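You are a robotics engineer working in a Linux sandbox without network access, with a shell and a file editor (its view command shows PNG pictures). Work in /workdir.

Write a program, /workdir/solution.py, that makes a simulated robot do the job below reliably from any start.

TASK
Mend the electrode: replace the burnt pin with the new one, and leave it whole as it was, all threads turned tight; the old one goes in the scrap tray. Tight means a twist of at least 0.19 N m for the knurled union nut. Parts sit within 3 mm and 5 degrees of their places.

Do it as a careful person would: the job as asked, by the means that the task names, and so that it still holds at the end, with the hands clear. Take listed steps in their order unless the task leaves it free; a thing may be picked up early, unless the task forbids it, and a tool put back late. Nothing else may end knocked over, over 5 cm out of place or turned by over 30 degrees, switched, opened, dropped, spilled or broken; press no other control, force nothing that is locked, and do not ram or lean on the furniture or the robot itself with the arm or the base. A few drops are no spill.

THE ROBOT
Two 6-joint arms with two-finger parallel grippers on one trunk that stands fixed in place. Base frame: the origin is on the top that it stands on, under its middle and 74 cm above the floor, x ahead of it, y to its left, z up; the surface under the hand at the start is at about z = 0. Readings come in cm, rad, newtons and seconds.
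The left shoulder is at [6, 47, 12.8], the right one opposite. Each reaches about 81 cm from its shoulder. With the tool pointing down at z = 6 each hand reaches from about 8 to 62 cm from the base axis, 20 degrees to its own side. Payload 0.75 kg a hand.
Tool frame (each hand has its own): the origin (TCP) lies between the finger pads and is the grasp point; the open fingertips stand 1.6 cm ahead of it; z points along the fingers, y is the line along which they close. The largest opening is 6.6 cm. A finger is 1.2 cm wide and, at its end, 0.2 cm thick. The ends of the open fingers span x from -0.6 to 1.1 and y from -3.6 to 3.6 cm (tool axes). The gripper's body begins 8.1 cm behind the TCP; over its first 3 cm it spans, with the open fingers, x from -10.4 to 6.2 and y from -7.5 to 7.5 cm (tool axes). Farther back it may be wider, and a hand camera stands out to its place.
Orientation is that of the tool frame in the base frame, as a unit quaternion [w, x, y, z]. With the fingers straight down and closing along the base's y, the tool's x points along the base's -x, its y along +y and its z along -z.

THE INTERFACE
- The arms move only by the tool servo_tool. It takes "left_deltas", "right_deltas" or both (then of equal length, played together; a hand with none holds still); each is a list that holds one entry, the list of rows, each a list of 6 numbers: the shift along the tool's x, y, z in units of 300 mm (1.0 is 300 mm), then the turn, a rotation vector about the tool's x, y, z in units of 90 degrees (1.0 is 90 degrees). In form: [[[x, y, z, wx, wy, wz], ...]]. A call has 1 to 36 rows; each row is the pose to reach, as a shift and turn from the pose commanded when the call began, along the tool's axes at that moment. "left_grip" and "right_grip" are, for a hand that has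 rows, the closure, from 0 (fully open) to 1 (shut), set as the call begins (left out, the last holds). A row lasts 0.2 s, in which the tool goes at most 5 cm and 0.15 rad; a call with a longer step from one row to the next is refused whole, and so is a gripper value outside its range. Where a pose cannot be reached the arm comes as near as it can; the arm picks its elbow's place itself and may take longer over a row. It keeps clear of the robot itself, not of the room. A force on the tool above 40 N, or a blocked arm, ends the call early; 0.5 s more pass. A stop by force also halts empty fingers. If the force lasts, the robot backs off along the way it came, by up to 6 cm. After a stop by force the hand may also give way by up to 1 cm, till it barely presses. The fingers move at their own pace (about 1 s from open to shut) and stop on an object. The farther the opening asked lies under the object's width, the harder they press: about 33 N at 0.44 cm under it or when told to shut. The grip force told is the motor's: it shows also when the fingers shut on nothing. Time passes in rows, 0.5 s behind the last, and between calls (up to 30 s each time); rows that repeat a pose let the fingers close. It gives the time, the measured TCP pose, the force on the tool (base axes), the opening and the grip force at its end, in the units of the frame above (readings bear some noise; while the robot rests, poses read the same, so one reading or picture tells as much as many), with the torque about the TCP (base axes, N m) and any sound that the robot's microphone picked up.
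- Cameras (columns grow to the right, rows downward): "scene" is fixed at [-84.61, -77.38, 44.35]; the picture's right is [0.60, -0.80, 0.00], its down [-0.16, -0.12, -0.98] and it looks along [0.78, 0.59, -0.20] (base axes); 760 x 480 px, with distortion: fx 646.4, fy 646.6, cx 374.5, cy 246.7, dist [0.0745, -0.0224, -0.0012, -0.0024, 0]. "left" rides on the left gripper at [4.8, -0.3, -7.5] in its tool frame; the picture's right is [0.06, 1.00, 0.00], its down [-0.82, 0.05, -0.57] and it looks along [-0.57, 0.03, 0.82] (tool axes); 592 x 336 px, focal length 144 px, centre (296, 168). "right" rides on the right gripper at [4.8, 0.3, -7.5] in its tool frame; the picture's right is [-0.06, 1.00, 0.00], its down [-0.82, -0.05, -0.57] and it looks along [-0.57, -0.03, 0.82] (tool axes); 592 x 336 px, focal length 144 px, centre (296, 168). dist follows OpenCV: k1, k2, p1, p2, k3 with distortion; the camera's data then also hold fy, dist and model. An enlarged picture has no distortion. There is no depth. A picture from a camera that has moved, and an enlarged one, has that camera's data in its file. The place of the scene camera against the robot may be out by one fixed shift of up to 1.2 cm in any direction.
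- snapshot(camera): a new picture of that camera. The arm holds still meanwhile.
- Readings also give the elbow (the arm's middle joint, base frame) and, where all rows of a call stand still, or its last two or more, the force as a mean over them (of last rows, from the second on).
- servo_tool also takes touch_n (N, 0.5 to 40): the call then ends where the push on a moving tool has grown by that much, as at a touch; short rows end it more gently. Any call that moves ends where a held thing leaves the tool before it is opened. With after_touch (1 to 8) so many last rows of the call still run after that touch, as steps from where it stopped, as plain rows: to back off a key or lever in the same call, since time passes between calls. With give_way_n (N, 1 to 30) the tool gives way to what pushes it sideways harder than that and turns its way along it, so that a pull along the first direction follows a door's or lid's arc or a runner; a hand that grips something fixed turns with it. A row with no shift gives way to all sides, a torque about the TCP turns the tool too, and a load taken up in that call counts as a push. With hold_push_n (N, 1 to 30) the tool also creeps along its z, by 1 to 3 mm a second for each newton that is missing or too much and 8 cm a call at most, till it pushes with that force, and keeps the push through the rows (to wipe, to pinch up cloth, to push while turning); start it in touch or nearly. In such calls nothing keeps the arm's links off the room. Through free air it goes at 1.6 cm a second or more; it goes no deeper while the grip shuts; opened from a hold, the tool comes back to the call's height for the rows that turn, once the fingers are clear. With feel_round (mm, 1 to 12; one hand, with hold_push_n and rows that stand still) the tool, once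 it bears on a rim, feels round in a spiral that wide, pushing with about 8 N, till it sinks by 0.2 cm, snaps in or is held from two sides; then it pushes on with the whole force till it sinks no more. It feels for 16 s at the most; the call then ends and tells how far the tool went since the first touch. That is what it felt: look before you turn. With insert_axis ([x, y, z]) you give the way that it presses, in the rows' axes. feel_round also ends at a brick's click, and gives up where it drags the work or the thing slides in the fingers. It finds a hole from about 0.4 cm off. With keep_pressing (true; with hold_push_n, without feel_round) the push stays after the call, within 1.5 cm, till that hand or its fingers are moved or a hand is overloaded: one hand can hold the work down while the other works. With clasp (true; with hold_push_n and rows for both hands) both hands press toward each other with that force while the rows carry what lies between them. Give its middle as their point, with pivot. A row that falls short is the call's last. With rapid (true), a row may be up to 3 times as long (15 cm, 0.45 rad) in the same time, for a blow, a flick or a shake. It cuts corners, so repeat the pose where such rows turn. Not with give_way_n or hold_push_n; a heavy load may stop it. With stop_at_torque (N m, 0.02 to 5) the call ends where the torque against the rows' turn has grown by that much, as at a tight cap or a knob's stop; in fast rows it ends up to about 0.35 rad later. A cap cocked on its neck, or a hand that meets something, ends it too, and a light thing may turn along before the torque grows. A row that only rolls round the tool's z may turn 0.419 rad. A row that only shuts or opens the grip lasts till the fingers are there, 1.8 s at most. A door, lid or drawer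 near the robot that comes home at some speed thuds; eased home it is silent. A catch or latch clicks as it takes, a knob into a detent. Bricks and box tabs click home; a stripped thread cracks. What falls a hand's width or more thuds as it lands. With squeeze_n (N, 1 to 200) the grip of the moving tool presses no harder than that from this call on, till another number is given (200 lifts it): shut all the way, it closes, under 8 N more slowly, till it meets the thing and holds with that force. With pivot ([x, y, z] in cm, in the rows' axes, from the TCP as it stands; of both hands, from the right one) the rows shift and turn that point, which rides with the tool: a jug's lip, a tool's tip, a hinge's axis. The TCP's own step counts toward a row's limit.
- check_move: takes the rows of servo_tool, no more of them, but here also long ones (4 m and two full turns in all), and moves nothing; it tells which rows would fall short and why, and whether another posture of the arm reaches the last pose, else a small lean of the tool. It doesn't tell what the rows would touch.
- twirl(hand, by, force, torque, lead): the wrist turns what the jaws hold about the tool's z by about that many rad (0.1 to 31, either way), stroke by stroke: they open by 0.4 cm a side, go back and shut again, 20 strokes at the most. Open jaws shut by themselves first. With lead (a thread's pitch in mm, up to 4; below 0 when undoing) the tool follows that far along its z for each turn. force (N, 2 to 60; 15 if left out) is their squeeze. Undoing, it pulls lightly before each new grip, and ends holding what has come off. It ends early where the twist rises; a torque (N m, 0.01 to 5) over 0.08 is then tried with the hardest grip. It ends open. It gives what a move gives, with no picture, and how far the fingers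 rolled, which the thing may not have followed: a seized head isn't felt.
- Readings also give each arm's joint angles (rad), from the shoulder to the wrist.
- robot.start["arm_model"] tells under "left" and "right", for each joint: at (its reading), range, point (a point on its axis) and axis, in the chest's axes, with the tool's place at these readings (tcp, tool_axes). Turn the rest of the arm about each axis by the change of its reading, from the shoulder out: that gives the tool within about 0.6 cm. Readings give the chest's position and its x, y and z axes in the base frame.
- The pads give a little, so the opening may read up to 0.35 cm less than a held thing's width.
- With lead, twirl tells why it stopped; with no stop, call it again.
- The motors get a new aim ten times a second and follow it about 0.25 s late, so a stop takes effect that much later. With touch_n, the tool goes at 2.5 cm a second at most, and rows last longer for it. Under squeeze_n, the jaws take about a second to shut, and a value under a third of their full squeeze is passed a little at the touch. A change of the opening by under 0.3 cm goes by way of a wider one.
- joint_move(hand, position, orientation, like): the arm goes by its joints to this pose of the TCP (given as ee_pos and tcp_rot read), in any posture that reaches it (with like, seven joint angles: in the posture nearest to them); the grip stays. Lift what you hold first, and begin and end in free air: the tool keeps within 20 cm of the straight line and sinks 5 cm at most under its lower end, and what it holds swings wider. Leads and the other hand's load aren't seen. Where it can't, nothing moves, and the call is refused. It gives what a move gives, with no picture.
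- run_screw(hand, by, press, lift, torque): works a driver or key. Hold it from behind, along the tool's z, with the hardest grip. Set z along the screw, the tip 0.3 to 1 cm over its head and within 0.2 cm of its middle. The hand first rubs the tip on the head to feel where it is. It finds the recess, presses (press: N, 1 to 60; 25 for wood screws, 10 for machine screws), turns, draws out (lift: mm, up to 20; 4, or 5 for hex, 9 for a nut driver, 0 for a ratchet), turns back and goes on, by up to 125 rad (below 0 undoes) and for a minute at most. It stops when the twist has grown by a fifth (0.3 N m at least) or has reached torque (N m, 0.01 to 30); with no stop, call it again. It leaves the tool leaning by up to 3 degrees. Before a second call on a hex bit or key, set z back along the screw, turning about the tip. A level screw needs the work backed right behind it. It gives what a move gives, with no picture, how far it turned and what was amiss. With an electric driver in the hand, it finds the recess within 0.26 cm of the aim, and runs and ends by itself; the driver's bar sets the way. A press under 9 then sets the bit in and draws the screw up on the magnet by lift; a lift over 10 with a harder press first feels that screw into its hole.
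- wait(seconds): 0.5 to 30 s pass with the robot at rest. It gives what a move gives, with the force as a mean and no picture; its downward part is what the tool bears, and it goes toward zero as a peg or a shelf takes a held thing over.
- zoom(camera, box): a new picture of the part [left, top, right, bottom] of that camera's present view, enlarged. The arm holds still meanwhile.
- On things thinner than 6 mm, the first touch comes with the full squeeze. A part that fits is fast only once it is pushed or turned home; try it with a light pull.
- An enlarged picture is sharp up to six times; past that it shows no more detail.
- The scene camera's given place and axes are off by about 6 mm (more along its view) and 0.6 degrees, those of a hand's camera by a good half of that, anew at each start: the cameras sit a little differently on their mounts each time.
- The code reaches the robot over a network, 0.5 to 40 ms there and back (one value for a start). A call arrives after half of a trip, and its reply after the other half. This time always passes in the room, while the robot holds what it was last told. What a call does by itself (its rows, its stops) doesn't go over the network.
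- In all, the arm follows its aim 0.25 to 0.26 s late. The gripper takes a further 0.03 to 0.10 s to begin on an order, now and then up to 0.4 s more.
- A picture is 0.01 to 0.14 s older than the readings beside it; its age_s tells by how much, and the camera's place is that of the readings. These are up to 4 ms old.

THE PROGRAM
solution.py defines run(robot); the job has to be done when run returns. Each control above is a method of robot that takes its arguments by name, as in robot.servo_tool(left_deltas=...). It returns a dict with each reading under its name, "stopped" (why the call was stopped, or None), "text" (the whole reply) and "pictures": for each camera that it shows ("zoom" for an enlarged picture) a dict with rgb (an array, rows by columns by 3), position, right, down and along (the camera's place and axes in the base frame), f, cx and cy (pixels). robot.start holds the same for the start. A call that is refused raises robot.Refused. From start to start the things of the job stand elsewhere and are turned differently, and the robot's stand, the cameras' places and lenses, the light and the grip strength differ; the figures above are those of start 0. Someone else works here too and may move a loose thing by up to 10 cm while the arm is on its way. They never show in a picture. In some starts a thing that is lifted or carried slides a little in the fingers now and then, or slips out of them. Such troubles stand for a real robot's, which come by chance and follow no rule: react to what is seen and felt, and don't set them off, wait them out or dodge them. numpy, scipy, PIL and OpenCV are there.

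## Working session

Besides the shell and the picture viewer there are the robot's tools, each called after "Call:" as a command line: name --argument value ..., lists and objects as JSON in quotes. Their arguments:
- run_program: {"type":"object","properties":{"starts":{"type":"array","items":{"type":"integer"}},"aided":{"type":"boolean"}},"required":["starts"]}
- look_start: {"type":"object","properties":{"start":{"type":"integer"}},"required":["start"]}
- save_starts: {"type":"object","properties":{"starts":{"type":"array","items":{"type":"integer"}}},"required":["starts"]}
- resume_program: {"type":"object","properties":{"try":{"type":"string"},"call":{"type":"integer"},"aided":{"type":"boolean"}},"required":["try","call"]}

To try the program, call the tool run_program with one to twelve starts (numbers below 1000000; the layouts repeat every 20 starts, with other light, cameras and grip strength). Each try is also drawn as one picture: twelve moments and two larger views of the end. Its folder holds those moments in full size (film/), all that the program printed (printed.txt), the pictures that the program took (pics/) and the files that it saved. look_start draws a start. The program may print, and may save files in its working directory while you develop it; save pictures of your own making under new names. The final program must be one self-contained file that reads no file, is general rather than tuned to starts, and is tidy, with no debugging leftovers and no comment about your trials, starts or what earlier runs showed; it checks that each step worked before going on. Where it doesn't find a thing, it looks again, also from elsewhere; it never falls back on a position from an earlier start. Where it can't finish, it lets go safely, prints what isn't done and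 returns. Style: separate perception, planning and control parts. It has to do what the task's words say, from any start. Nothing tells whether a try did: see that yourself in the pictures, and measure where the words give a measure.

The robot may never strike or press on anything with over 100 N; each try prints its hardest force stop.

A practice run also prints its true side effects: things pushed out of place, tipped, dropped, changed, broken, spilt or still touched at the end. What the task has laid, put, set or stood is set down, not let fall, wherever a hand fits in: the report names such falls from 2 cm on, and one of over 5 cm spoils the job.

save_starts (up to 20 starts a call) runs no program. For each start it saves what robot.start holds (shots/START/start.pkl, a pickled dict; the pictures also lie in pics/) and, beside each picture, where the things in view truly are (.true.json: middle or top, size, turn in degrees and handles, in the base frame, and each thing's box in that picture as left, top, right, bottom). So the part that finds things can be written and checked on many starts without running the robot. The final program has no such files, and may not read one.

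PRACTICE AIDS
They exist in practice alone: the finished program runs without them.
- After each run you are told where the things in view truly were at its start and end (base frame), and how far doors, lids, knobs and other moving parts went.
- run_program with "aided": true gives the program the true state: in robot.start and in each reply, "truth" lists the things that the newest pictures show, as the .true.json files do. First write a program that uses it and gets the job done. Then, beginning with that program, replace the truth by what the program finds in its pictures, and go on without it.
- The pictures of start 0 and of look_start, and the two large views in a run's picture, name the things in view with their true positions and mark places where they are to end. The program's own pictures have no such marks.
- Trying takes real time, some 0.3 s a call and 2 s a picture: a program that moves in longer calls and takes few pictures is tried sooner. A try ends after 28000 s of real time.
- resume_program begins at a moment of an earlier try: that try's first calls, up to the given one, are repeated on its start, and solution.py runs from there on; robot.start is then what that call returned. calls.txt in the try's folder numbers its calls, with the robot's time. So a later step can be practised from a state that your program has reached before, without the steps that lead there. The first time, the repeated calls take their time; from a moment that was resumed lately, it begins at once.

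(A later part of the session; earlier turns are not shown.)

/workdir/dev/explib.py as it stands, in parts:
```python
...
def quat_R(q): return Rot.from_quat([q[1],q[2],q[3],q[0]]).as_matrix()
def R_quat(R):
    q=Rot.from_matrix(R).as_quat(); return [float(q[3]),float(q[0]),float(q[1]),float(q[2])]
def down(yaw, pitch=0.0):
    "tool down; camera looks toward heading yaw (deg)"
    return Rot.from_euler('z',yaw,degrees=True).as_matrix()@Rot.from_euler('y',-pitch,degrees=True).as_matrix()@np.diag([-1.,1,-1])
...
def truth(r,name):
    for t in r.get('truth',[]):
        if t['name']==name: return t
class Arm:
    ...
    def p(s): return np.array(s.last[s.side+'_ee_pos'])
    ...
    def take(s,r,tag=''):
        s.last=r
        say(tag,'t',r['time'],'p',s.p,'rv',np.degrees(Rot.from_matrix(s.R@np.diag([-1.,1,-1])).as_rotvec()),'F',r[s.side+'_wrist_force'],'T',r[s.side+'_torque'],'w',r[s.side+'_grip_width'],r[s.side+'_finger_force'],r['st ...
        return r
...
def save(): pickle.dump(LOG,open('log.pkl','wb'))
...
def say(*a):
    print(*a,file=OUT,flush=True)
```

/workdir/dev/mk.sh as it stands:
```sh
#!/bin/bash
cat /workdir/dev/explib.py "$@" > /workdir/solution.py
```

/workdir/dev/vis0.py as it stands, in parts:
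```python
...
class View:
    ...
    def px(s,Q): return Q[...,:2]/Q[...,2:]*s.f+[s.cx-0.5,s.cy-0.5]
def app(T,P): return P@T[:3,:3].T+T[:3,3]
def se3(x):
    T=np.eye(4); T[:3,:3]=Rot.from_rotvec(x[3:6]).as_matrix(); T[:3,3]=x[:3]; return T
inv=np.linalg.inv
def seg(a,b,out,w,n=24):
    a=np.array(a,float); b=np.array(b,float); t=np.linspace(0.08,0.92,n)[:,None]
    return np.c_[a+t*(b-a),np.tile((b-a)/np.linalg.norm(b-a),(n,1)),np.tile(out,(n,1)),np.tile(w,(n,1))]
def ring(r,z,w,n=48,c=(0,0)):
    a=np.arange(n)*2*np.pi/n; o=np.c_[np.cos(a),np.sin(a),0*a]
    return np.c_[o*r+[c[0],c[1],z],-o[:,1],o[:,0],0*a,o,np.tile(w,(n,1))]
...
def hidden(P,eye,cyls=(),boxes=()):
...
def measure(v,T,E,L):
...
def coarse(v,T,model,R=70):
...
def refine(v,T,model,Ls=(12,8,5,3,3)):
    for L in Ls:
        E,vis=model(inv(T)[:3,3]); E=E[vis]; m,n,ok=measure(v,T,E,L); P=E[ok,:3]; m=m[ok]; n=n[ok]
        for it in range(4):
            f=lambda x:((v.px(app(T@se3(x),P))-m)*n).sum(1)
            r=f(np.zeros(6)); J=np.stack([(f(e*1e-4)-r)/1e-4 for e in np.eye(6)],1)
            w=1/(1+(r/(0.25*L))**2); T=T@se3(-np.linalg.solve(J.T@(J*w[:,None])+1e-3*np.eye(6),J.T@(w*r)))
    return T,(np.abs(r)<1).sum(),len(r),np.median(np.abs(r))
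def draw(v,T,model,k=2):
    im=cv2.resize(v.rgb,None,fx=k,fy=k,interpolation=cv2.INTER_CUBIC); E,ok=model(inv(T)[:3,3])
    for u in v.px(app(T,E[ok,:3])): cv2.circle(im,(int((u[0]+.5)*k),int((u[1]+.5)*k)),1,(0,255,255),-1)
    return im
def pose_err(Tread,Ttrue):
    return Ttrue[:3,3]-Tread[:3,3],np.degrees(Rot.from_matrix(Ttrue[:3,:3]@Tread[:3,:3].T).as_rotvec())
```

View /workdir/pics/m.png

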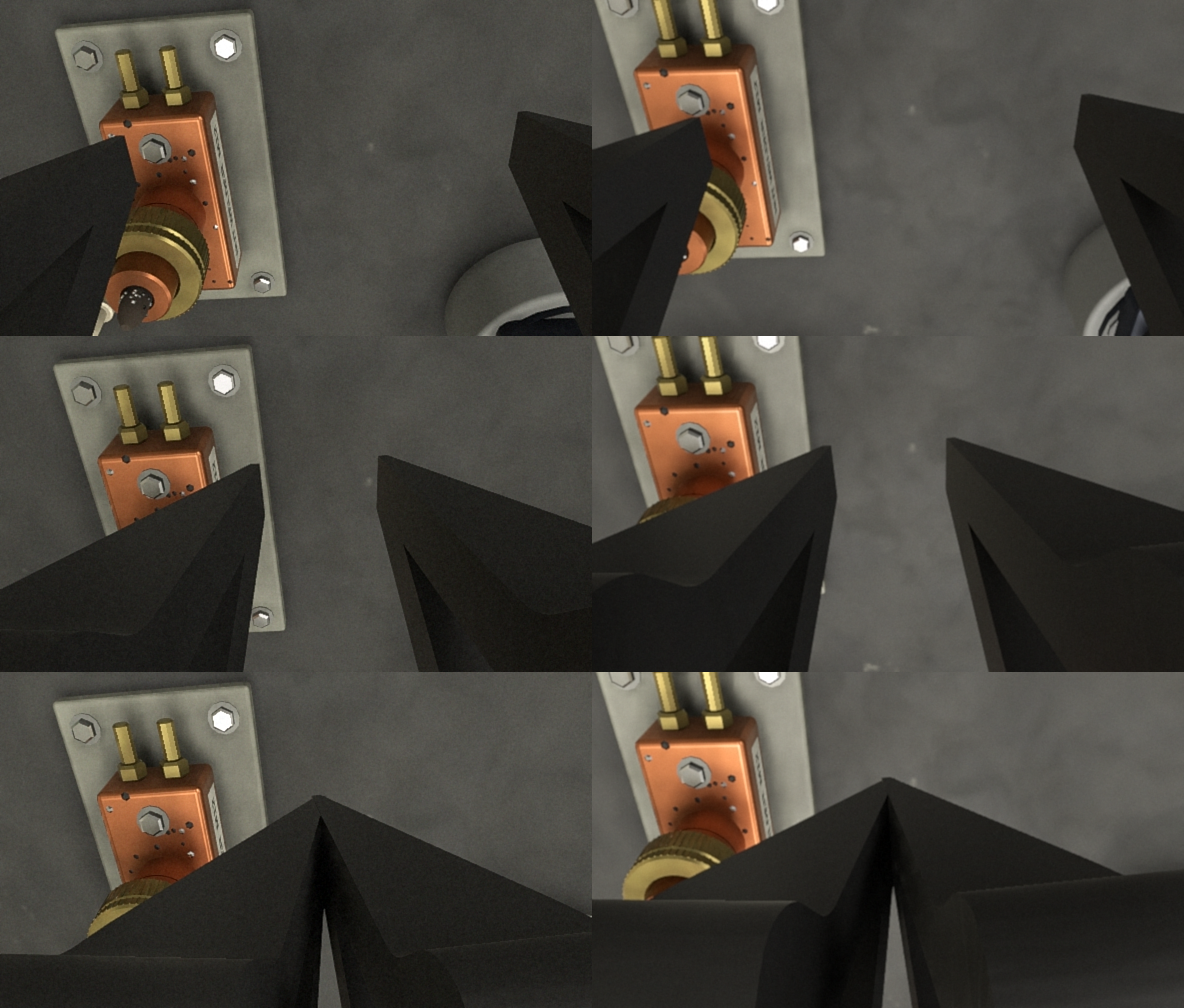

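```bash
cd /workdir && cat >> dev/vis0.py <<'EOF'
def rounded_outline(hx,hy,z0,z1,b,eye,w,n=24,sides=(1,1,1,1)):
    E=[]; ok=[]
    for k,(ax,s) in enumerate([(0,-1),(0,1),(1,-1),(1,1)]):
        h=(hx,hy)[ax]-b; l=(hy,hx)[ax]-b; o=np.zeros(3); o[ax]=s; t=np.zeros(3); t[1-ax]=1
        facing=s*eye[ax]>h+b; c=o*h+[0,0,z0 if facing else z1-b]
        nn=np.cross(t,eye-c); nn*=np.sign(nn@o)/np.linalg.norm(nn); c=c+b*nn
        E.append(seg(c-l*t,c+l*t,o,w,n)); ok+=[bool(sides[k] or not facing)]*n
    return np.vstack(E),np.array(ok)
DIM=dict(px=4.2,py=7.5,pz=0.9,pz0=0.1,pb=0.1,bx=2.1,by=4.6,bz=3.8,bz0=1.0,bb=0.2,vy=3.2,vr=0.7,vz=3.85,wx=3.05,wy=6.35,wr=.65,wz=1.0,nr=2.05,nz=8.55,hr=1.15,hz=9.7)
def welder(eye,d=DIM):
    P,okp=rounded_outline(d['px'],d['py'],d['pz0'],d['pz'],d['pb'],eye,(1,0,0)); B,okb=rounded_outline(d['bx'],d['by'],d['bz0'],d['bz'],d['bb'],eye,(0,1,0),sides=(0,0,0,1))
    V=np.vstack([ring(d['vr'],d['vz'],(0,-1,0),16,(0,s*d['vy'])) for s in(-1,1)]+[ring(d['wr'],d['wz'],(0,0,0),12,(a*d['wx'],s*d['wy'])) for s in(-1,1) for a in(-1,1)])
    e=eye-V[:,:3]; okv=(V[:,6:9]*e).sum(1)>-0.35*e[:,2]
    E=np.vstack([P,B,V])
    ok=np.r_[okp,okb,okv]&~hidden(E[:,:3],eye,[(1.6,3.8,7),(2.25,6.7,8.6),(1.3,8,9.7),(.7,9,11.2)],[((-1.9,-4.4,.9),(1.9,4.4,3.6)),((-1.5,-7.2,1.6),(1.5,-4.7,2.9))])
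    N=ring(d['nr'],d['nz'],(0,0,0)); H=ring(d['hr'],d['hz'],(0,0,0),32)
    return np.vstack([E,N,H]),np.r_[ok,~hidden(N[:,:3],eye,[(1.3,8,9.7),(.7,9,11.2)])&(N[:,6:9]@eye<0),~hidden(H[:,:3],eye,[(.7,9,11.2)])]
def fk(m,q):
    T=np.eye(4); T[:3,:3]=np.array(m['tool_axes']).T; T[:3,3]=m['tcp']
    for j in (6,5,4,3,1,0):
        a=np.array(m['axis'][j]); p=np.array(m['point'][j]); R=Rot.from_rotvec(a/np.linalg.norm(a)*(q[j]-m['at'][j])).as_matrix()
        A=np.eye(4); A[:3,:3]=R; A[:3,3]=p-R@p; T=A@T
    T[2,3]+=12.8
    return T
def tool_T(r,side='right'):
    T=np.eye(4); T[:3,:3]=quat_R(r[side+'_tcp_rot']); T[:3,3]=r[side+'_ee_pos']; return T
def finger_mask(v,w,u):
    "pixels u (in this view) that the fingers may cover"
    q=(u-[v.cx,v.cy])/v.f
    return q[:,1]>-0.19+0.3*np.maximum(np.abs(q[:,0]-.02)-w/20-.05,0)+ 3*np.maximum(w/20-.07-np.abs(q[:,0]-.02),0)
EOF
cat > dev/t3.py <<'EOF'
exec(open('/workdir/dev/explib.py').read()); exec(open('/workdir/dev/vis0.py').read())
from scipy.optimize import least_squares
from scipy.sparse import lil_matrix
from PIL import Image
V=[]
for ri,(run,c) in enumerate((('004_start10',[18,-10]),('004_start17',[23,-10]))):
    L=pickle.load(open(f'/workdir/runs/{run}/log.pkl','rb')); W=se3([*c,0,0,0,0]); Err=None
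    m=pickle.load(open(f'/workdir/shots/{run[9:]}/start.pkl','rb'))['arm_model']['right']
    for l in L[10:12]+L[13:14]+L[15:16]+L[17:18]+L[19:20]+L[21:22]+L[23:-2]:
        v=View(l['pic']); T=inv(v.T)@W
        T=coarse(v,T,welder); T,*q=refine(v,T,welder)
        V.append(dict(v=v,T=T,W=W,run=ri,read=l['read'],m=m))
keys=[k for k in DIM if k!='hz']; d=dict(DIM); nk=len(keys)
for it,Lw in enumerate((5,4,3,3)):
    for o in V:
        eye=inv(o['T'])[:3,3]; E,vis=welder(eye,d); m,n,ok=measure(o['v'],o['T'],E,Lw); ok&=vis&~finger_mask(o['v'],6.6,m); o.update(meas=m[ok],n=n[ok],ok=ok,eye=eye)
    def rv(o,dd,x): return ((o['v'].px(app(o['T']@se3(x),welder(o['eye'],dd)[0][o['ok'],:3]))-o['meas'])*o['n']).sum(1)
    for gn in range(3):
        H=np.zeros((nk+6*len(V),)*2); g=np.zeros(len(H)); allr=[]
        for i,o in enumerate(V):
            r=rv(o,d,np.zeros(6)); J=np.stack([(rv(o,{**d,k:d[k]+1e-4},np.zeros(6))-r)/1e-4 for k in keys]+[(rv(o,d,e*1e-4)-r)/1e-4 for e in np.eye(6)],1)
            w=1/(1+(r/0.4)**2); ix=np.r_[np.arange(nk),nk+6*i+np.arange(6)]; H[np.ix_(ix,ix)]+=J.T@(J*w[:,None]); g[ix]+=J.T@(w*r); allr.append(r)
        H[:nk,:nk]+=np.eye(nk)*20; g[:nk]+=20*np.array([d[k]-DIM[k] for k in keys])
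        x=-np.linalg.solve(H,g)
        for j,k in enumerate(keys): d[k]+=x[j]
        for i,o in enumerate(V): o['T']=o['T']@se3(x[nk+6*i:nk+6*i+6])
    print(np.median(np.abs(np.concatenate(allr))),{k:round(float(x),3) for k,x in d.items()})
for ri in (0,1):
    O=[o for o in V if o['run']==ri]
    def res(x):
        r=[]
        for o in O:
            q=np.array(o['read']['right_joint angles']); Tt=tool_T(o['read']); dq=np.zeros(7); dq[[0,1,3,4,5,6]]=x[:6]
            Tc=fk(o['m'],q+dq)@inv(fk(o['m'],q))@o['v'].T; Tc=Tc@se3(x[6:12]); Tc[:3,3]+=x[12:15]
            c=np.array([0,0,5.]); T2=inv(Tc)@o['W']
            r+=[(app(T2,c)-app(o['T'],c))/0.03,pose_err(Tc,o['W']@inv(o['T']))[1]/0.15]
        return np.r_[np.concatenate(r),x[:6]/.05,x[6:9]/.3,x[9:12]/.005,x[12:15]/.5]
    s=least_squares(res,np.zeros(15),loss='soft_l1'); print('dq',np.degrees(s.x[:6]),'cam',s.x[6:9],np.degrees(s.x[9:12]),'shift',s.x[12:])
    R=s.fun[:-15].reshape(-1,6)*[.03,.03,.03,.15,.15,.15]
    for o,r in zip(O,R): print(np.round(o['read']['right_ee_pos']),r.round(2))
Image.fromarray(np.vstack([np.hstack([draw(o['v'],o['T'],lambda e:welder(e,d),1) for o in V[i:i+2]]) for i in (7,9,13)])).save('/workdir/pics/m.png')
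EOF
python3 dev/t3.py
```

```text
0.20660652002858781 {'px': 4.291, 'py': 7.674, 'pz': 0.901, 'pz0': 0.312, 'pb': 0.225, 'bx': 2.23, 'by': 4.61, 'bz': 3.824, 'bz0': 1.108, 'bb': 0.197, 'vy': 3.275, 'vr': 0.669, 'vz': 3.865, 'wx': 3.078, 'wy': 6.46, 'wr': 0.673, 'wz': 1.01, 'nr': 2.102, 'nz': 8.58, 'hr': 1.196, 'hz': 9.7}
0.16732278777865678 {'px': 4.301, 'py': 7.694, 'pz': 0.899, 'pz0': 0.338, 'pb': 0.221, 'bx': 2.238, 'by': 4.613, 'bz': 3.835, 'bz0': 1.132, 'bb': 0.196, 'vy': 3.284, 'vr': 0.664, 'vz': 3.875, 'wx': 3.083, 'wy': 6.477, 'wr': 0.678, 'wz': 0.995, 'nr': 2.109, 'nz': 8.593, 'hr': 1.207, 'hz': 9.7}
0.15910053136601507 {'px': 4.305, 'py': 7.7, 'pz': 0.884, 'pz0': 0.359, 'pb': 0.216, 'bx': 2.239, 'by': 4.613, 'bz': 3.847, 'bz0': 1.141, 'bb': 0.207, 'vy': 3.285, 'vr': 0.662, 'vz': 3.885, 'wx': 3.086, 'wy': 6.483, 'wr': 0.682, 'wz': 0.98, 'nr': 2.11, 'nz': 8.595, 'hr': 1.21, 'hz': 9.7}
0.15640207496733527 {'px': 4.307, 'py': 7.705, 'pz': 0.869, 'pz0': 0.377, 'pb': 0.202, 'bx': 2.24, 'by': 4.615, 'bz': 3.855, 'bz0': 1.147, 'bb': 0.214, 'vy': 3.287, 'vr': 0.662, 'vz': 3.891, 'wx': 3.088, 'wy': 6.488, 'wr': 0.683, 'wz': 0.972, 'nr': 2.112, 'nz': 8.597, 'hr': 1.212, 'hz': 9.7}
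dq [ 0.736  0.803 -0.577 -2.155  1.377  3.314] cam [-0.492 -0.258 -0.19 ] [-0.079  0.039  0.075] shift [ 0.275 -0.143  0.566]
[ 18. -10.  16.] [ 0.03  0.05  0.04 -0.12 -0.08  0.01]
[ 21. -10.  16.] [-0.05  0.03  0.04  0.09  0.04 -0.01]
[ 15. -10.  16.] [ 0.09 -0.01  0.05 -0.   -0.18 -0.03]
[18. -7. 16.] [ 0.    0.11  0.03  0.08  0.08 -0.  ]
[ 18. -13.  16.] [ 0.   -0.09  0.01  0.03 -0.03 -0.04]
[ 18. -10.  20.] [ 0.01  0.06 -0.06 -0.05 -0.05 -0.03]
[ 18. -10.  13.] [ 0.03  0.01  0.14 -0.14 -0.13 -0.05]
[ 26. -10.  14.] [-0.01 -0.24 -0.05  0.15 -1.55  0.05]
[ 26. -20.  14.] [-0.02 -0.41 -0.12 -0.26 -0.68  0.07]
[ 18. -22.  14.] [-0.   -0.47  0.23 -3.33 -0.25 -0.55]
[ 18. -22.   7.] [-0.    0.09 -0.18 13.09  2.58  1.64]
[ 10. -20.   7.] [-0.03 -0.63 -0.23  0.75  1.32  0.85]
[ 10. -20.  14.] [-0.01 -0.47  0.01 -1.59  1.1   0.2 ]
[ 18. -30.  14.] [-0.03 -0.96 -0.72 -1.88  0.75 -0.22]
[ 18. -30.  24.] [ 0.11 -0.63 -0.27 -2.77 -0.24 -0.06]
[ 18. -10.  24.] [ 0.01  0.09 -0.19 -0.01 -0.01  0.05]
[ 18. -10.  16.] [ 0.01 -0.06  0.01  0.42 -0.06 -0.04]
[ 18. -10.  16.] [-0.01  0.03 -0.    0.08  0.13  0.02]
[18. -2. 14.] [-0.25  0.14  0.07 -0.07  0.4  -0.03]
[ 18. -10.  16.] [ 0.01  0.02  0.01 -0.03 -0.18  0.01]
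[ 18. -10.  16.] [-0.04  0.03  0.04 -0.2  -0.28 -0.18]
[ 18. -10.  16.] [ 0.02  0.02 -0.01  0.25  0.21  0.09]
dq [-0.37   0.004  0.188  0.948 -1.346 -2.964] cam [-0.085  0.099 -0.415] [0.003 0.109 0.061] shift [-0.367 -0.199  0.614]
[ 23. -10.  16.] [ 0.    0.05  0.02  0.    0.03 -0.  ]
[ 26. -10.  16.] [-0.09  0.05  0.03  0.1   0.12 -0.02]
[ 20. -10.  16.] [ 0.09  0.03  0.03 -0.13 -0.01  0.03]
[23. -7. 16.] [-0.    0.13  0.07  0.16  0.12 -0.05]
[ 23. -13.  16.] [-0.   -0.07 -0.02  0.07  0.03  0.03]
[ 23. -10.  20.] [-0.    0.08 -0.1   0.06  0.1   0.04]
[ 23. -10.  13.] [ 0.01 -0.01  0.12  0.1  -0.01  0.01]
[ 31. -10.  14.] [-0.03 -0.24 -0.02  0.07 -1.41  0.06]
[ 31. -20.  14.] [-0.06 -0.34 -0.21 -0.34 -0.07  0.07]
[ 23. -22.  14.] [ 0.01 -0.39  0.02 -2.36  0.21  0.22]
[ 23. -22.   7.] [ 0.26 -0.42 -1.13  8.05  7.15  5.66]
[ 15. -20.   7.] [  0.58  -0.6    0.56  -9.46 -24.89  -7.89]
[ 15. -20.  14.] [-0.03 -0.45 -0.18  0.51 -0.54 -0.13]
[ 23. -30.  14.] [-0.02 -0.79 -0.68 -1.72 -0.79 -0.24]
[ 23. -30.  24.] [ 0.03 -0.5  -0.35 -2.32  0.14  0.03]
[ 23. -10.  24.] [ 0.01  0.1  -0.18  0.05  0.03  0.08]
[ 23. -10.  16.] [ 0.05 -0.01 -0.02  0.38  0.17  0.04]
[ 23. -10.  16.] [-0.01  0.1  -0.    0.04 -0.06 -0.04]
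[23. -2. 14.] [-0.24  0.12  0.09  0.03  0.22 -0.02]
[ 23. -10.  16.] [ 0.01  0.06  0.05 -0.11  0.09 -0.01]
[ 23. -10.  16.] [-0.01  0.03  0.02 -0.05  0.71 -0.28]
[ 23. -10.  16.] [-0.01  0.02  0.02  0.02  0.15 -0.02]
```

```bash
cd /workdir && cat > dev/t4.py <<'EOF'
exec(open('/workdir/dev/explib.py').read()); exec(open('/workdir/dev/vis0.py').read())
from PIL import Image
DIM.update(px=4.2,py=7.5,pz=1.05,pz0=0.4,pb=0.2,bx=2.18,by=4.5,bz=4.0,bz0=1.3,bb=0.2,vy=3.2,vr=0.65,vz=4.04,wx=3.0,wy=6.32,wr=.66,wz=1.15,nr=2.057,nz=8.62,hr=1.18,hz=9.7)
V=[]
X=[np.r_[np.radians([0.736,0.803,-0.577,-2.155,1.377,3.314]),-.49,-.26,-.19,0,0,0,.275,-.143,.2],np.r_[np.radians([-0.37,0.004,0.188,0.948,-1.346,-2.964]),-.085,.1,-.41,0,0,0,-.367,-.2,.25]]
def pred(o,x):
    q=np.array(o['read']['right_joint angles']); dq=np.zeros(7); dq[[0,1,3,4,5,6]]=x[:6]
    Tc=fk(o['m'],q+dq)@o['fi']@o['v'].T@se3(x[6:12]); Tc[:3,3]+=x[12:15]; return inv(Tc)@o['W']
for ri,(run,c) in enumerate((('004_start10',[18,-10]),('004_start17',[23,-10]))):
    L=pickle.load(open(f'/workdir/runs/{run}/log.pkl','rb')); W=se3([*c,0,0,0,0])
    m=pickle.load(open(f'/workdir/shots/{run[9:]}/start.pkl','rb'))['arm_model']['right']
    for l in L[10:12]+L[13:14]+L[15:16]+L[17:18]+L[19:20]+L[21:22]+L[23:-2]:
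        V.append(dict(v=View(l['pic']),W=W,run=ri,read=l['read'],m=m,y=np.zeros(6),fi=inv(fk(m,np.array(l['read']['right_joint angles'])))))
keys=[k for k in DIM if k not in('hz',)]; d=dict(DIM); nk=len(keys)
C=se3([0,0,12,0,0,0])
for it,Lw in enumerate((10,7,5,4,3,3)):
    for o in V:
        T=pred(o,X[o['run']])@C@se3(o['y'])@inv(C)
        eye=inv(T)[:3,3]; E,vis=welder(eye,d); m,n,ok=measure(o['v'],T,E,Lw); ok&=vis&~finger_mask(o['v'],6.6,m); o.update(meas=m[ok],n=n[ok],ok=ok,eye=eye,T=T)
    def rv(o,dd,x,y): return ((o['v'].px(app(pred(o,x)@C@se3(y)@inv(C),welder(o['eye'],dd)[0][o['ok'],:3]))-o['meas'])*o['n']).sum(1)
    for gn in range(2):
        H=np.zeros((nk+30+6*len(V),)*2); g=np.zeros(len(H)); allr=[]
        for i,o in enumerate(V):
            x=X[o['run']]; y=o['y']; r=rv(o,d,x,y)
            J=np.stack([(rv(o,{**d,k:d[k]+1e-4},x,y)-r)/1e-4 for k in keys]+[(rv(o,d,x+e*1e-5,y)-r)/1e-5 for e in np.eye(15)]+[(rv(o,d,x,y+e*1e-4)-r)/1e-4 for e in np.eye(6)],1)
            w=1/(1+(r/(Lw/7))**2); ix=np.r_[np.arange(nk),nk+15*o['run']+np.arange(15),nk+30+6*i+np.arange(6)]; H[np.ix_(ix,ix)]+=J.T@(J*w[:,None]); g[ix]+=J.T@(w*r); allr.append(r)
        pw=np.r_[np.ones(nk)*20,np.tile(1/np.array([.05]*6+[.3]*3+[.005]*3+[.5]*3)**2,2),np.tile(1/np.array([.03]*3+[.002]*3)**2,len(V))]
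        H+=np.diag(pw); g+=pw*np.r_[[d[k]-DIM[k] for k in keys],X[0],X[1],np.concatenate([o['y'] for o in V])]
        x=-np.linalg.solve(H,g)
        for j,k in enumerate(keys): d[k]+=x[j]
        X[0]=X[0]+x[nk:nk+15]; X[1]=X[1]+x[nk+15:nk+30]
        for i,o in enumerate(V): o['y']=o['y']+x[nk+30+6*i:nk+30+6*i+6]
print(np.median(np.abs(np.concatenate(allr))),{k:round(float(x),3) for k,x in d.items()})
for x in X: print('dq',np.degrees(x[:6]),'cam',x[6:9],np.degrees(x[9:12]),'shift',x[12:])
for o,r in zip(V,allr): print(np.round(o['read']['right_ee_pos']),o['y'][:3].round(2),np.degrees(o['y'][3:]).round(2),len(r),np.median(np.abs(r)).round(2))
pickle.dump((d,X),open('/workdir/dev/ba.pkl','wb'))
Image.fromarray(np.vstack([np.hstack([draw(o['v'],o['T'],lambda e:welder(e,d),1) for o in V[i:i+2]]) for i in (7,9,13)])).save('/workdir/pics/m.png')
EOF
python3 dev/t4.py
```

```text
0.16479730303323328 {'px': 4.193, 'py': 7.495, 'pz': 1.087, 'pz0': 1.014, 'pb': 0.167, 'bx': 2.16, 'by': 4.446, 'bz': 4.047, 'bz0': 1.884, 'bb': 0.065, 'vy': 3.188, 'vr': 0.642, 'vz': 4.147, 'wx': 3.012, 'wy': 6.312, 'wr': 0.375, 'wz': 1.46, 'nr': 2.044, 'nz': 8.72, 'hr': 1.198, 'hz': 9.7}
dq [ 0.583  0.108 -0.347 -1.93   1.749  3.101] cam [-0.395 -0.141  0.098] [ 0.148 -0.134 -0.024] shift [0.364 0.1   0.017]
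dq [-0.32  -0.346  0.205  1.057 -0.981 -2.91 ] cam [-0.048  0.233 -0.21 ] [0.122 0.046 0.001] shift [-0.196 -0.088  0.085]
[ 18. -10.  16.] [ 0.01 -0.02 -0.01] [ 0.01 -0.01 -0.  ] 248 0.11
[ 21. -10.  16.] [ 0.02 -0.   -0.  ] [-0.01  0.01  0.01] 195 0.16
[ 15. -10.  16.] [-0.   -0.01  0.  ] [-0.    0.01  0.03] 222 0.13
[18. -7. 16.] [ 0.01 -0.    0.  ] [-0.02 -0.   -0.02] 278 0.14
[ 18. -13.  16.] [-0.01  0.01 -0.  ] [0.01 0.01 0.02] 209 0.13
[ 18. -10.  20.] [-0.   -0.01  0.  ] [-0.01  0.03  0.01] 260 0.14
[ 18. -10.  13.] [ 0.01 -0.01  0.  ] [0.   0.   0.01] 209 0.16
[ 26. -10.  14.] [-0.  0.  0.] [ 0.01 -0.   -0.  ] 79 0.12
[ 26. -20.  14.] [-0.01  0.    0.01] [0.02 0.01 0.01] 81 0.16
[ 18. -22.  14.] [-0.    0.01  0.01] [ 0.01  0.02 -0.01] 114 0.11
[ 18. -22.   7.] [-0.02  0.01 -0.  ] [0.02 0.03 0.  ] 43 0.35
[ 10. -20.   7.] [-0.    0.   -0.01] [0.01 0.01 0.  ] 40 0.22
[ 10. -20.  14.] [ 0.01 -0.01  0.  ] [ 0.   -0.01 -0.01] 98 0.22
[ 18. -30.  14.] [-0.01  0.01  0.  ] [ 0.    0.01 -0.01] 87 0.13
[ 18. -30.  24.] [0.02 0.   0.  ] [ 0.   -0.02 -0.01] 142 0.11
[ 18. -10.  24.] [-0. -0.  0.] [-0.02  0.02 -0.  ] 269 0.12
[ 18. -10.  16.] [-0.    0.    0.01] [ 0.01 -0.02  0.  ] 133 0.13
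[ 18. -10.  16.] [-0.01  0.02  0.01] [-0.03  0.01 -0.02] 252 0.18
[18. -2. 14.] [-0.   -0.01 -0.02] [-0.02 -0.06  0.01] 195 0.25
[ 18. -10.  16.] [-0.   -0.01 -0.  ] [-0.   -0.   -0.02] 247 0.14
[ 18. -10.  16.] [0.   0.01 0.  ] [ 0.04 -0.03  0.02] 180 0.22
[ 18. -10.  16.] [ 0.01  0.   -0.01] [ 0.03  0.02 -0.  ] 246 0.17
[ 23. -10.  16.] [-0.    0.   -0.01] [-0.02 -0.02  0.01] 248 0.16
[ 26. -10.  16.] [-0.01  0.    0.  ] [-0.02  0.    0.02] 228 0.18
[ 20. -10.  16.] [ 0.01 -0.01 -0.01] [ 0.06 -0.03 -0.  ] 212 0.14
[23. -7. 16.] [ 0.01 -0.01  0.02] [-0.06 -0.01  0.01] 255 0.2
[ 23. -13.  16.] [-0.    0.02  0.  ] [ 0.02 -0.02 -0.  ] 213 0.14
[ 23. -10.  20.] [-0.02  0.02 -0.  ] [-0.01 -0.    0.01] 262 0.2
[ 23. -10.  13.] [ 0.01 -0.01  0.  ] [ 0.01 -0.02  0.01] 194 0.19
[ 31. -10.  14.] [ 0.01 -0.    0.01] [-0.01 -0.04 -0.01] 100 0.12
[ 31. -20.  14.] [-0.   -0.01  0.01] [-0.02  0.01  0.02] 105 0.2
[ 23. -22.  14.] [ 0.01 -0.    0.  ] [ 0.01 -0.04 -0.01] 155 0.14
[ 23. -22.   7.] [0.01 0.01 0.  ] [ 0.02 -0.03  0.02] 41 0.13
[ 15. -20.   7.] [ 0.01 -0.01  0.  ] [-0.01 -0.03  0.01] 22 0.21
[ 15. -20.  14.] [-0.02 -0.01 -0.01] [-0.01  0.02  0.01] 102 0.19
[ 23. -30.  14.] [ 0.    0.01 -0.  ] [ 0.02 -0.01 -0.  ] 101 0.15
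[ 23. -30.  24.] [-0.01 -0.    0.01] [-0.    0.01 -0.02] 182 0.17
[ 23. -10.  24.] [-0.01  0.02  0.01] [-0.02  0.02 -0.01] 269 0.25
[ 23. -10.  16.] [ 0.02 -0.   -0.01] [ 0.   -0.08  0.  ] 132 0.17
[ 23. -10.  16.] [ 0.01 -0.01  0.01] [-0.01  0.01  0.  ] 275 0.22
[23. -2. 14.] [-0.02 -0.01 -0.01] [-0.07 -0.01 -0.01] 185 0.22
[ 23. -10.  16.] [-0.02  0.    0.  ] [ 0.01  0.02 -0.02] 247 0.17
[ 23. -10.  16.] [-0.   -0.   -0.02] [-0.   -0.06 -0.01] 214 0.34
[ 23. -10.  16.] [ 0.01 -0.01  0.01] [-0.01 -0.02 -0.04] 231 0.17
```

```bash
cd /workdir
cat > dev/t5.py <<'EOF'
exec(open('/workdir/dev/explib.py').read()); exec(open('/workdir/dev/vis0.py').read())
from PIL import Image
from scipy.optimize import least_squares
d,X=pickle.load(open('/workdir/dev/ba.pkl','rb'))
V=[]
for ri,run in enumerate(('004_start10','004_start17')):
    L=pickle.load(open(f'/workdir/runs/{run}/log.pkl','rb'))
    for l in L[0:9:2]:
        v=View(l['pic']); M=inv(tool_T(l['read']))@v.T; V.append(dict(v=v,M=M,run=ri,w=l['read']['right_grip_width']))
        print(V[-1]['w'],M[:3,3],M[:3,:3].T.ravel())
F0=dict(xn=.55,xf=-.6,yi=0,yo=.2,zf=1.6,fx=-.1,fy=.06,nx=.2,ny=.35,k=0.5)
def fingers(w,f):
    E=[]
    for s in(-1,1):
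        y=w*f['k']+f['yi']; N=np.array([f['xn'],s*y,1.6]); F=np.array([f['xf'],s*y,f['zf']]); O=N+[0,s*f['yo'],0]
        E+=[seg(N,F,(0,-s,0),(-1,0,0),10),seg(F,F+np.array([f['fx'],s*f['fy'],-1])*2.5,(0,-s,0),(-1,0,0),14),seg(O,O+np.array([f['nx'],s*f['ny'],-1])*2.5,(1,0,0),(-1,0,0),14),seg(N,O,(1,0,0),(-1,0,0),2)]
    return np.vstack(E)
keys=list(F0); x=np.r_[[F0[k] for k in keys],0,0]
def un(x): return dict(zip(keys,x[:len(keys)]))
def TT(o,x): return inv(se3([0,0,x[len(keys)+o['run']],0,0,0])@o['M']@se3(X[o['run']][6:12]))
for Lw in (25,15,8,5,3,3):
    for o in V:
        m,n,ok=measure(o['v'],TT(o,x),fingers(o['w'],un(x)),Lw)
        if o['w']<.5: ok&=np.tile(np.r_[[False]*24,[True]*14,False,False],2)
        o.update(meas=m[ok],n=n[ok],ok=ok)
    def res(x): return np.r_[np.concatenate([((o['v'].px(app(TT(o,x),fingers(o['w'],un(x))[o['ok'],:3]))-o['meas'])*o['n']).sum(1) for o in V]),(x[:len(keys)]-[F0[k] for k in keys])*2]
    s=least_squares(res,x,loss='cauchy',f_scale=Lw/6); x=s.x
    print(np.median(np.abs(s.fun)),{k:round(float(a),3) for k,a in un(x).items()},x[-2:])
for o in V: print(o['w'],np.median(np.abs(((o['v'].px(app(TT(o,x),fingers(o['w'],un(x))[o['ok'],:3]))-o['meas'])*o['n']).sum(1))))
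ims=[draw(o['v'],TT(o,x),lambda e:(fingers(o['w'],un(x)),slice(None)),1) for o in V]
Image.fromarray(np.vstack([np.hstack([ims[i],ims[i+5]]) for i in (0,3)])).save('/workdir/pics/m.png')
EOF
python3 dev/t5.py
```

```text
6.6 [ 4.767  0.249 -7.468] [-0.059  0.998  0.    -0.816 -0.048 -0.576 -0.575 -0.035  0.817]
4.01 [ 4.726  0.268 -7.468] [-0.059  0.998  0.001 -0.817 -0.048 -0.575 -0.574 -0.035  0.818]
2.01 [ 4.725  0.299 -7.448] [-0.06   0.998  0.001 -0.817 -0.048 -0.575 -0.574 -0.036  0.818]
0.99 [ 4.746  0.278 -7.462] [-0.06   0.998  0.    -0.817 -0.049 -0.575 -0.574 -0.035  0.818]
0.0 [ 4.726  0.252 -7.488] [-0.059  0.998  0.002 -0.817 -0.048 -0.574 -0.573 -0.036  0.819]
6.6 [ 4.829  0.279 -7.457] [-0.06   0.998 -0.002 -0.816 -0.05  -0.575 -0.574 -0.033  0.818]
4.0 [ 4.819  0.289 -7.457] [-0.06   0.998 -0.002 -0.817 -0.05  -0.575 -0.574 -0.033  0.818]
2.01 [ 4.82   0.269 -7.471] [-0.06   0.998 -0.002 -0.816 -0.05  -0.575 -0.574 -0.032  0.818]
1.0 [ 4.838  0.288 -7.459] [-0.06   0.998 -0.003 -0.817 -0.051 -0.574 -0.573 -0.032  0.819]
0.0 [ 4.827  0.295 -7.469] [-0.061  0.998 -0.002 -0.817 -0.051 -0.574 -0.573 -0.033  0.819]
1.14933332908557 {'xn': 0.327, 'xf': -0.787, 'yi': 0.006, 'yo': 0.193, 'zf': 1.131, 'fx': -0.365, 'fy': 0.112, 'nx': 0.259, 'ny': 0.324, 'k': 0.554} [-1.017 -1.281]
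1.0556324349663733 {'xn': 0.423, 'xf': -0.702, 'yi': -0.006, 'yo': 0.124, 'zf': 1.621, 'fx': -0.363, 'fy': 0.102, 'nx': 0.243, 'ny': 0.333, 'k': 0.552} [-0.824 -1.065]
1.0040440977786194 {'xn': 0.458, 'xf': -0.681, 'yi': -0.007, 'yo': 0.128, 'zf': 1.717, 'fx': -0.391, 'fy': 0.108, 'nx': 0.231, 'ny': 0.355, 'k': 0.553} [-0.751 -0.977]
0.767177166241304 {'xn': 0.44, 'xf': -0.661, 'yi': -0.015, 'yo': 0.134, 'zf': 1.621, 'fx': -0.46, 'fy': 0.122, 'nx': 0.226, 'ny': 0.361, 'k': 0.557} [-0.78  -1.026]
0.579954286990867 {'xn': 0.445, 'xf': -0.652, 'yi': -0.017, 'yo': 0.103, 'zf': 1.624, 'fx': -0.496, 'fy': 0.128, 'nx': 0.219, 'ny': 0.388, 'k': 0.559} [-0.751 -1.032]
0.5481452941845089 {'xn': 0.438, 'xf': -0.654, 'yi': -0.018, 'yo': 0.098, 'zf': 1.626, 'fx': -0.497, 'fy': 0.128, 'nx': 0.217, 'ny': 0.397, 'k': 0.56} [-0.758 -1.049]
6.6 0.829598418462758
4.01 1.1372298859081775
2.01 1.005523685192956
0.99 0.3259033950252102
0.0 0.7353950409281345
6.6 0.3529385731740411
4.0 0.47433155663017756
2.01 0.5147376955452723
1.0 0.5578724463672529
0.0 0.5678533421162977
```

View /workdir/pics/m.png

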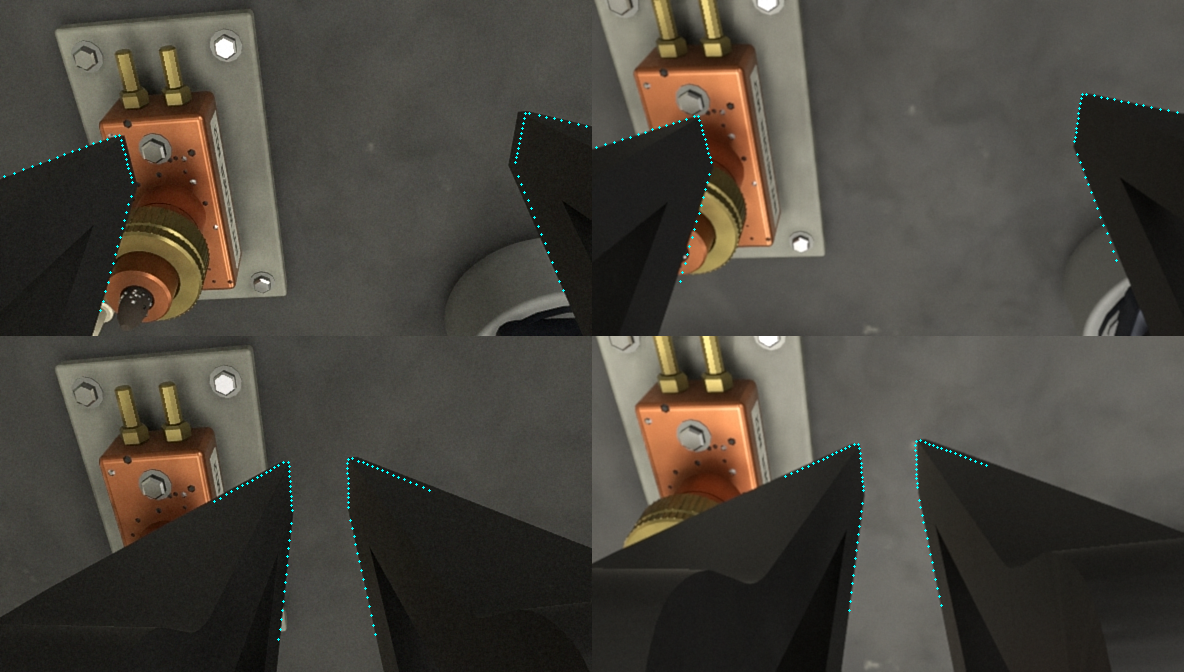

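```bash
cd /workdir && cat > dev/t6.py <<'EOF'
exec(open('/workdir/dev/explib.py').read()); exec(open('/workdir/dev/vis0.py').read())
for ri,run in enumerate(('004_start10','004_start17')):
    L=pickle.load(open(f'/workdir/runs/{run}/log.pkl','rb'))
    m=pickle.load(open(f'/workdir/shots/{run[9:]}/start.pkl','rb'))['arm_model']['right']
    M=np.array([(inv(tool_T(l['read']))@View(l['pic']).T)[:3,3] for l in L]); print(M[10:].mean(0),M[10:].std(0))
    D=np.array([np.r_[pose_err(tool_T(l['read']),fk(m,l['read']['right_joint angles']))] for l in L]); print(D[10:].mean(0),D[10:].std(0))
for side in ('right','left'):
  Ms=[]
  for s in range(20):
    d=pickle.load(open(f'/workdir/shots/{s}/start.pkl','rb')); Ms.append(inv(tool_T(d,side))@View(d['pictures'][side]).T)
  Ms=np.array(Ms); print(Ms.mean(0).round(4).tolist(),Ms[:,:3,3].std(0))
EOF
python3 dev/t6.py; sed -i "s/y=w\*f\['k'\]/y=w*0.5/" dev/t5.py; python3 dev/t5.py | tail -11
```

```text
[ 4.752  0.277 -7.452] [0.031 0.028 0.015]
[-0.014 -0.007  0.001 -0.018  0.02  -0.009] [0.028 0.022 0.025 0.058 0.064 0.069]
[ 4.834  0.297 -7.451] [0.038 0.028 0.015]
[ 0.006 -0.001 -0.005  0.013 -0.015  0.003] [0.026 0.023 0.034 0.068 0.057 0.048]
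[[-0.0601, -0.8168, -0.5737, 4.8006], [0.9982, -0.0491, -0.0347, 0.2763], [0.0001, -0.5748, 0.8183, -7.439], [0.0, 0.0, 0.0, 1.0]] [0.049 0.042 0.06 ]
[[0.0599, -0.8168, -0.5738, 4.7751], [0.9982, 0.0491, 0.0343, -0.2905], [0.0001, -0.5748, 0.8183, -7.5063], [0.0, 0.0, 0.0, 1.0]] [0.038 0.036 0.034]
0.5725002101246622 {'xn': 0.859, 'xf': -0.145, 'yi': -0.023, 'yo': 0.162, 'zf': 1.609, 'fx': -0.361, 'fy': 0.104, 'nx': 0.187, 'ny': 0.471, 'k': 0.5} [ 0.158 -0.006]
6.6 0.1724599432499167
4.01 0.9602314393479938
2.01 0.46881471486567106
0.99 0.8215445728506305
0.0 2.547103058512039
6.6 0.3619790511316799
4.0 0.48360851498849666
2.01 0.562288749209996
1.0 0.3755204619333483
0.0 0.9995379049545512
```

```bash
cd /workdir
cat > dev/kin.py <<'EOF'
JI=[0,1,3,4,5,6]
def FK(m,q6):
    q=np.zeros(7); q[JI]=q6; return fk(m,q)
def dpose(A,B): return np.r_[B[:3,3]-A[:3,3],Rot.from_matrix(B[:3,:3]@A[:3,:3].T).as_rotvec()]
def jac(m,q):
    T=FK(m,q); return np.stack([dpose(T,FK(m,q+e*1e-5))/1e-5 for e in np.eye(6)],1)
def IK(m,T,q):
    q=np.array(q,float)
    for i in range(20):
        e=dpose(FK(m,q),T); d=np.linalg.solve(jac(m,q),e); q+=d*min(1,.3/np.abs(d).max())
        if np.abs(d).max()<1e-6: break
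    return q
def row(A,B):
    D=inv(A)@B; return [float(x) for x in np.r_[D[:3,3]/30,Rot.from_matrix(D[:3,:3]).as_rotvec()/(np.pi/2)]]
def TT(p,R):
    T=np.eye(4); T[:3,:3]=R; T[:3,3]=p; return T
EOF
cat > dev/e3.py <<'EOF'
def run(robot):
    a=Arm(robot,'right'); m=robot.start['arm_model']['right']; D=[]
    c=np.array(truth(robot.start,'knurled union nut')['centre'])
    T=TT([c[0],c[1],16],down(90))
    r=a.take(robot.joint_move(hand='right',position=list(T[:3,3]),orientation=R_quat(T[:3,:3]))); say(r['text'])
    q0=IK(m,T,np.array(r['right_joint angles'])[JI]); qc=q0.copy()
    def go(qs,tag):
        nonlocal qc
        r=robot.servo_tool(right_deltas=[[row(FK(m,qc),FK(m,q)) for q in qs]]); qc=qs[-1].copy()
        D.append((tag,qc-q0,r['time'],IK(m,tool_T(r),qc)-q0,np.array(r['right_joint angles'])[JI]-q0,np.r_[r['right_wrist_force'],r['right_torque']],jac(m,qc)))
    for j,A in enumerate([.04,.03,.03,.06,.04,.06]):
        for s in np.r_[1:9,7:-9:-1,-7:1]/8:
            q=q0.copy(); q[j]+=A*s; go([q,q],j)
    rng=np.random.default_rng(0); amp=np.array([.015,.012,.012,.03,.02,.03])
    for k in range(12):
        go([q0+rng.normal(size=6)*.03]*2,'away'); go([q0]*2,'back')
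        n=(8,16,30)[k%3]
        go([q0+amp*(-1)**i*(1-i/n) for i in range(n)]+[q0],'dither%d'%n)
    pickle.dump(D,open('d.pkl','wb'))
EOF
dev/mk.sh dev/vis0.py dev/kin.py dev/e3.py
```

```text
(no output)
```

Call:
run_program --starts '[17,3]' --aided true

```text
start 17: the program ran to its end; ended at 254 s after 229 calls; force stops 0; side effects: none; picture: runs/005_start17/film.png
truly, at the start (base frame, cm): new pin middle [21.6, -35.2, 2.9], turned -66.0 degrees; electrode head middle [23.0, -10.0, 8.4], turned -90.0 degrees; knurled union nut middle [23.0, -10.0, 7.7], turned -90.0 degrees; burnt pin middle [23.0, -10.0, 8.4], turned -90.0 degrees; scrap tray top [23.5, 12.5, 0.4], turned -87.0 degrees; pin stand middle [22.5, -26.5, 1.0], turned -90.0 degrees; leaflet middle [48.4, -11.4, 13.3], turned -69.0 degrees
truly, at the end (base frame, cm): new pin middle [21.6, -35.2, 2.9], turned -66.0 degrees; electrode head middle [23.0, -10.0, 8.4], turned -90.0 degrees; knurled union nut middle [23.0, -10.0, 7.7], turned -90.0 degrees; burnt pin middle [23.0, -10.0, 8.4], turned -90.0 degrees; scrap tray top [23.5, 12.5, 0.4], turned -87.0 degrees; pin stand middle [22.5, -26.5, 1.0], turned -90.0 degrees; leaflet middle [48.4, -11.4, 13.3], turned -69.0 degrees; scrap tray middle [23.5, 12.5, 1.5], turned -87.0 degrees

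start 3: the program ran to its end; ended at 254 s after 229 calls; force stops 0; side effects: none; picture: runs/005_start3/film.png
truly, at the start (base frame, cm): new pin middle [8.2, -33.5, 2.9], turned -41.0 degrees; electrode head middle [8.0, -10.0, 8.4], turned -90.0 degrees; knurled union nut middle [8.0, -10.0, 7.7], turned -90.0 degrees; burnt pin middle [8.0, -10.0, 8.4], turned -90.0 degrees; pin stand middle [7.5, -26.5, 1.0], turned -90.0 degrees
truly, at the end (base frame, cm): new pin middle [8.2, -33.5, 2.9], turned -41.0 degrees; electrode head middle [8.0, -10.0, 8.4], turned -90.0 degrees; knurled union nut middle [8.0, -10.0, 7.7], turned -90.0 degrees; burnt pin middle [8.0, -10.0, 8.4], turned -90.0 degrees; scrap tray top [8.5, 12.5, 0.4], turned -87.0 degrees; pin stand middle [7.5, -26.5, 1.0], turned -90.0 degrees; scrap tray middle [8.5, 12.5, 1.5], turned -87.0 degrees; leaflet middle [42.8, 0.2, 13.3], turned -91.0 degrees
```

```bash
cd /workdir && cat > dev/t7.py <<'EOF'
import pickle,numpy as np,glob
import matplotlib; matplotlib.use('Agg'); import matplotlib.pyplot as plt
np.set_printoptions(precision=1, suppress=True, linewidth=160)
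fig,ax=plt.subplots(2,6,figsize=(17,6))
for f in sorted(glob.glob('/workdir/runs/005*/d.pkl')):
    D=pickle.load(open(f,'rb'))
    for j in range(6):
        d=[x for x in D if x[0]==j]; c=np.array([x[1][j] for x in d]); q=np.array([x[4][j] for x in d]); tau=np.array([(x[6].T@(x[5]*[.01,.01,.01,1,1,1]))[j] for x in d])
        ax[0,j].plot(c*1e3,(q-c)*1e3,'.-'); ax[1,j].plot((q-c)*1e3,tau,'.'); ax[0,j].grid(True); ax[1,j].grid(True)
    for t in ('back','dither8','dither16','dither30'):
        e=np.array([x[3] for x in D if x[0]==t]); p=np.array([x[6]@x[3] for x in D if x[0]==t])[:,:3]; print(t,e.mean(0)*1e3,e.std(0)*1e3,p.mean(0)*10,p.std(0)*10)
plt.tight_layout(); plt.savefig('/workdir/pics/m.png',dpi=80)
EOF
python3 dev/t7.py
```

```text
Traceback (most recent call last):
  File "/workdir/dev/t7.py", line 2, in <module>
    import matplotlib; matplotlib.use('Agg'); import matplotlib.pyplot as plt
    ^^^^^^^^^^^^^^^^^
ModuleNotFoundError: No module named 'matplotlib'
```

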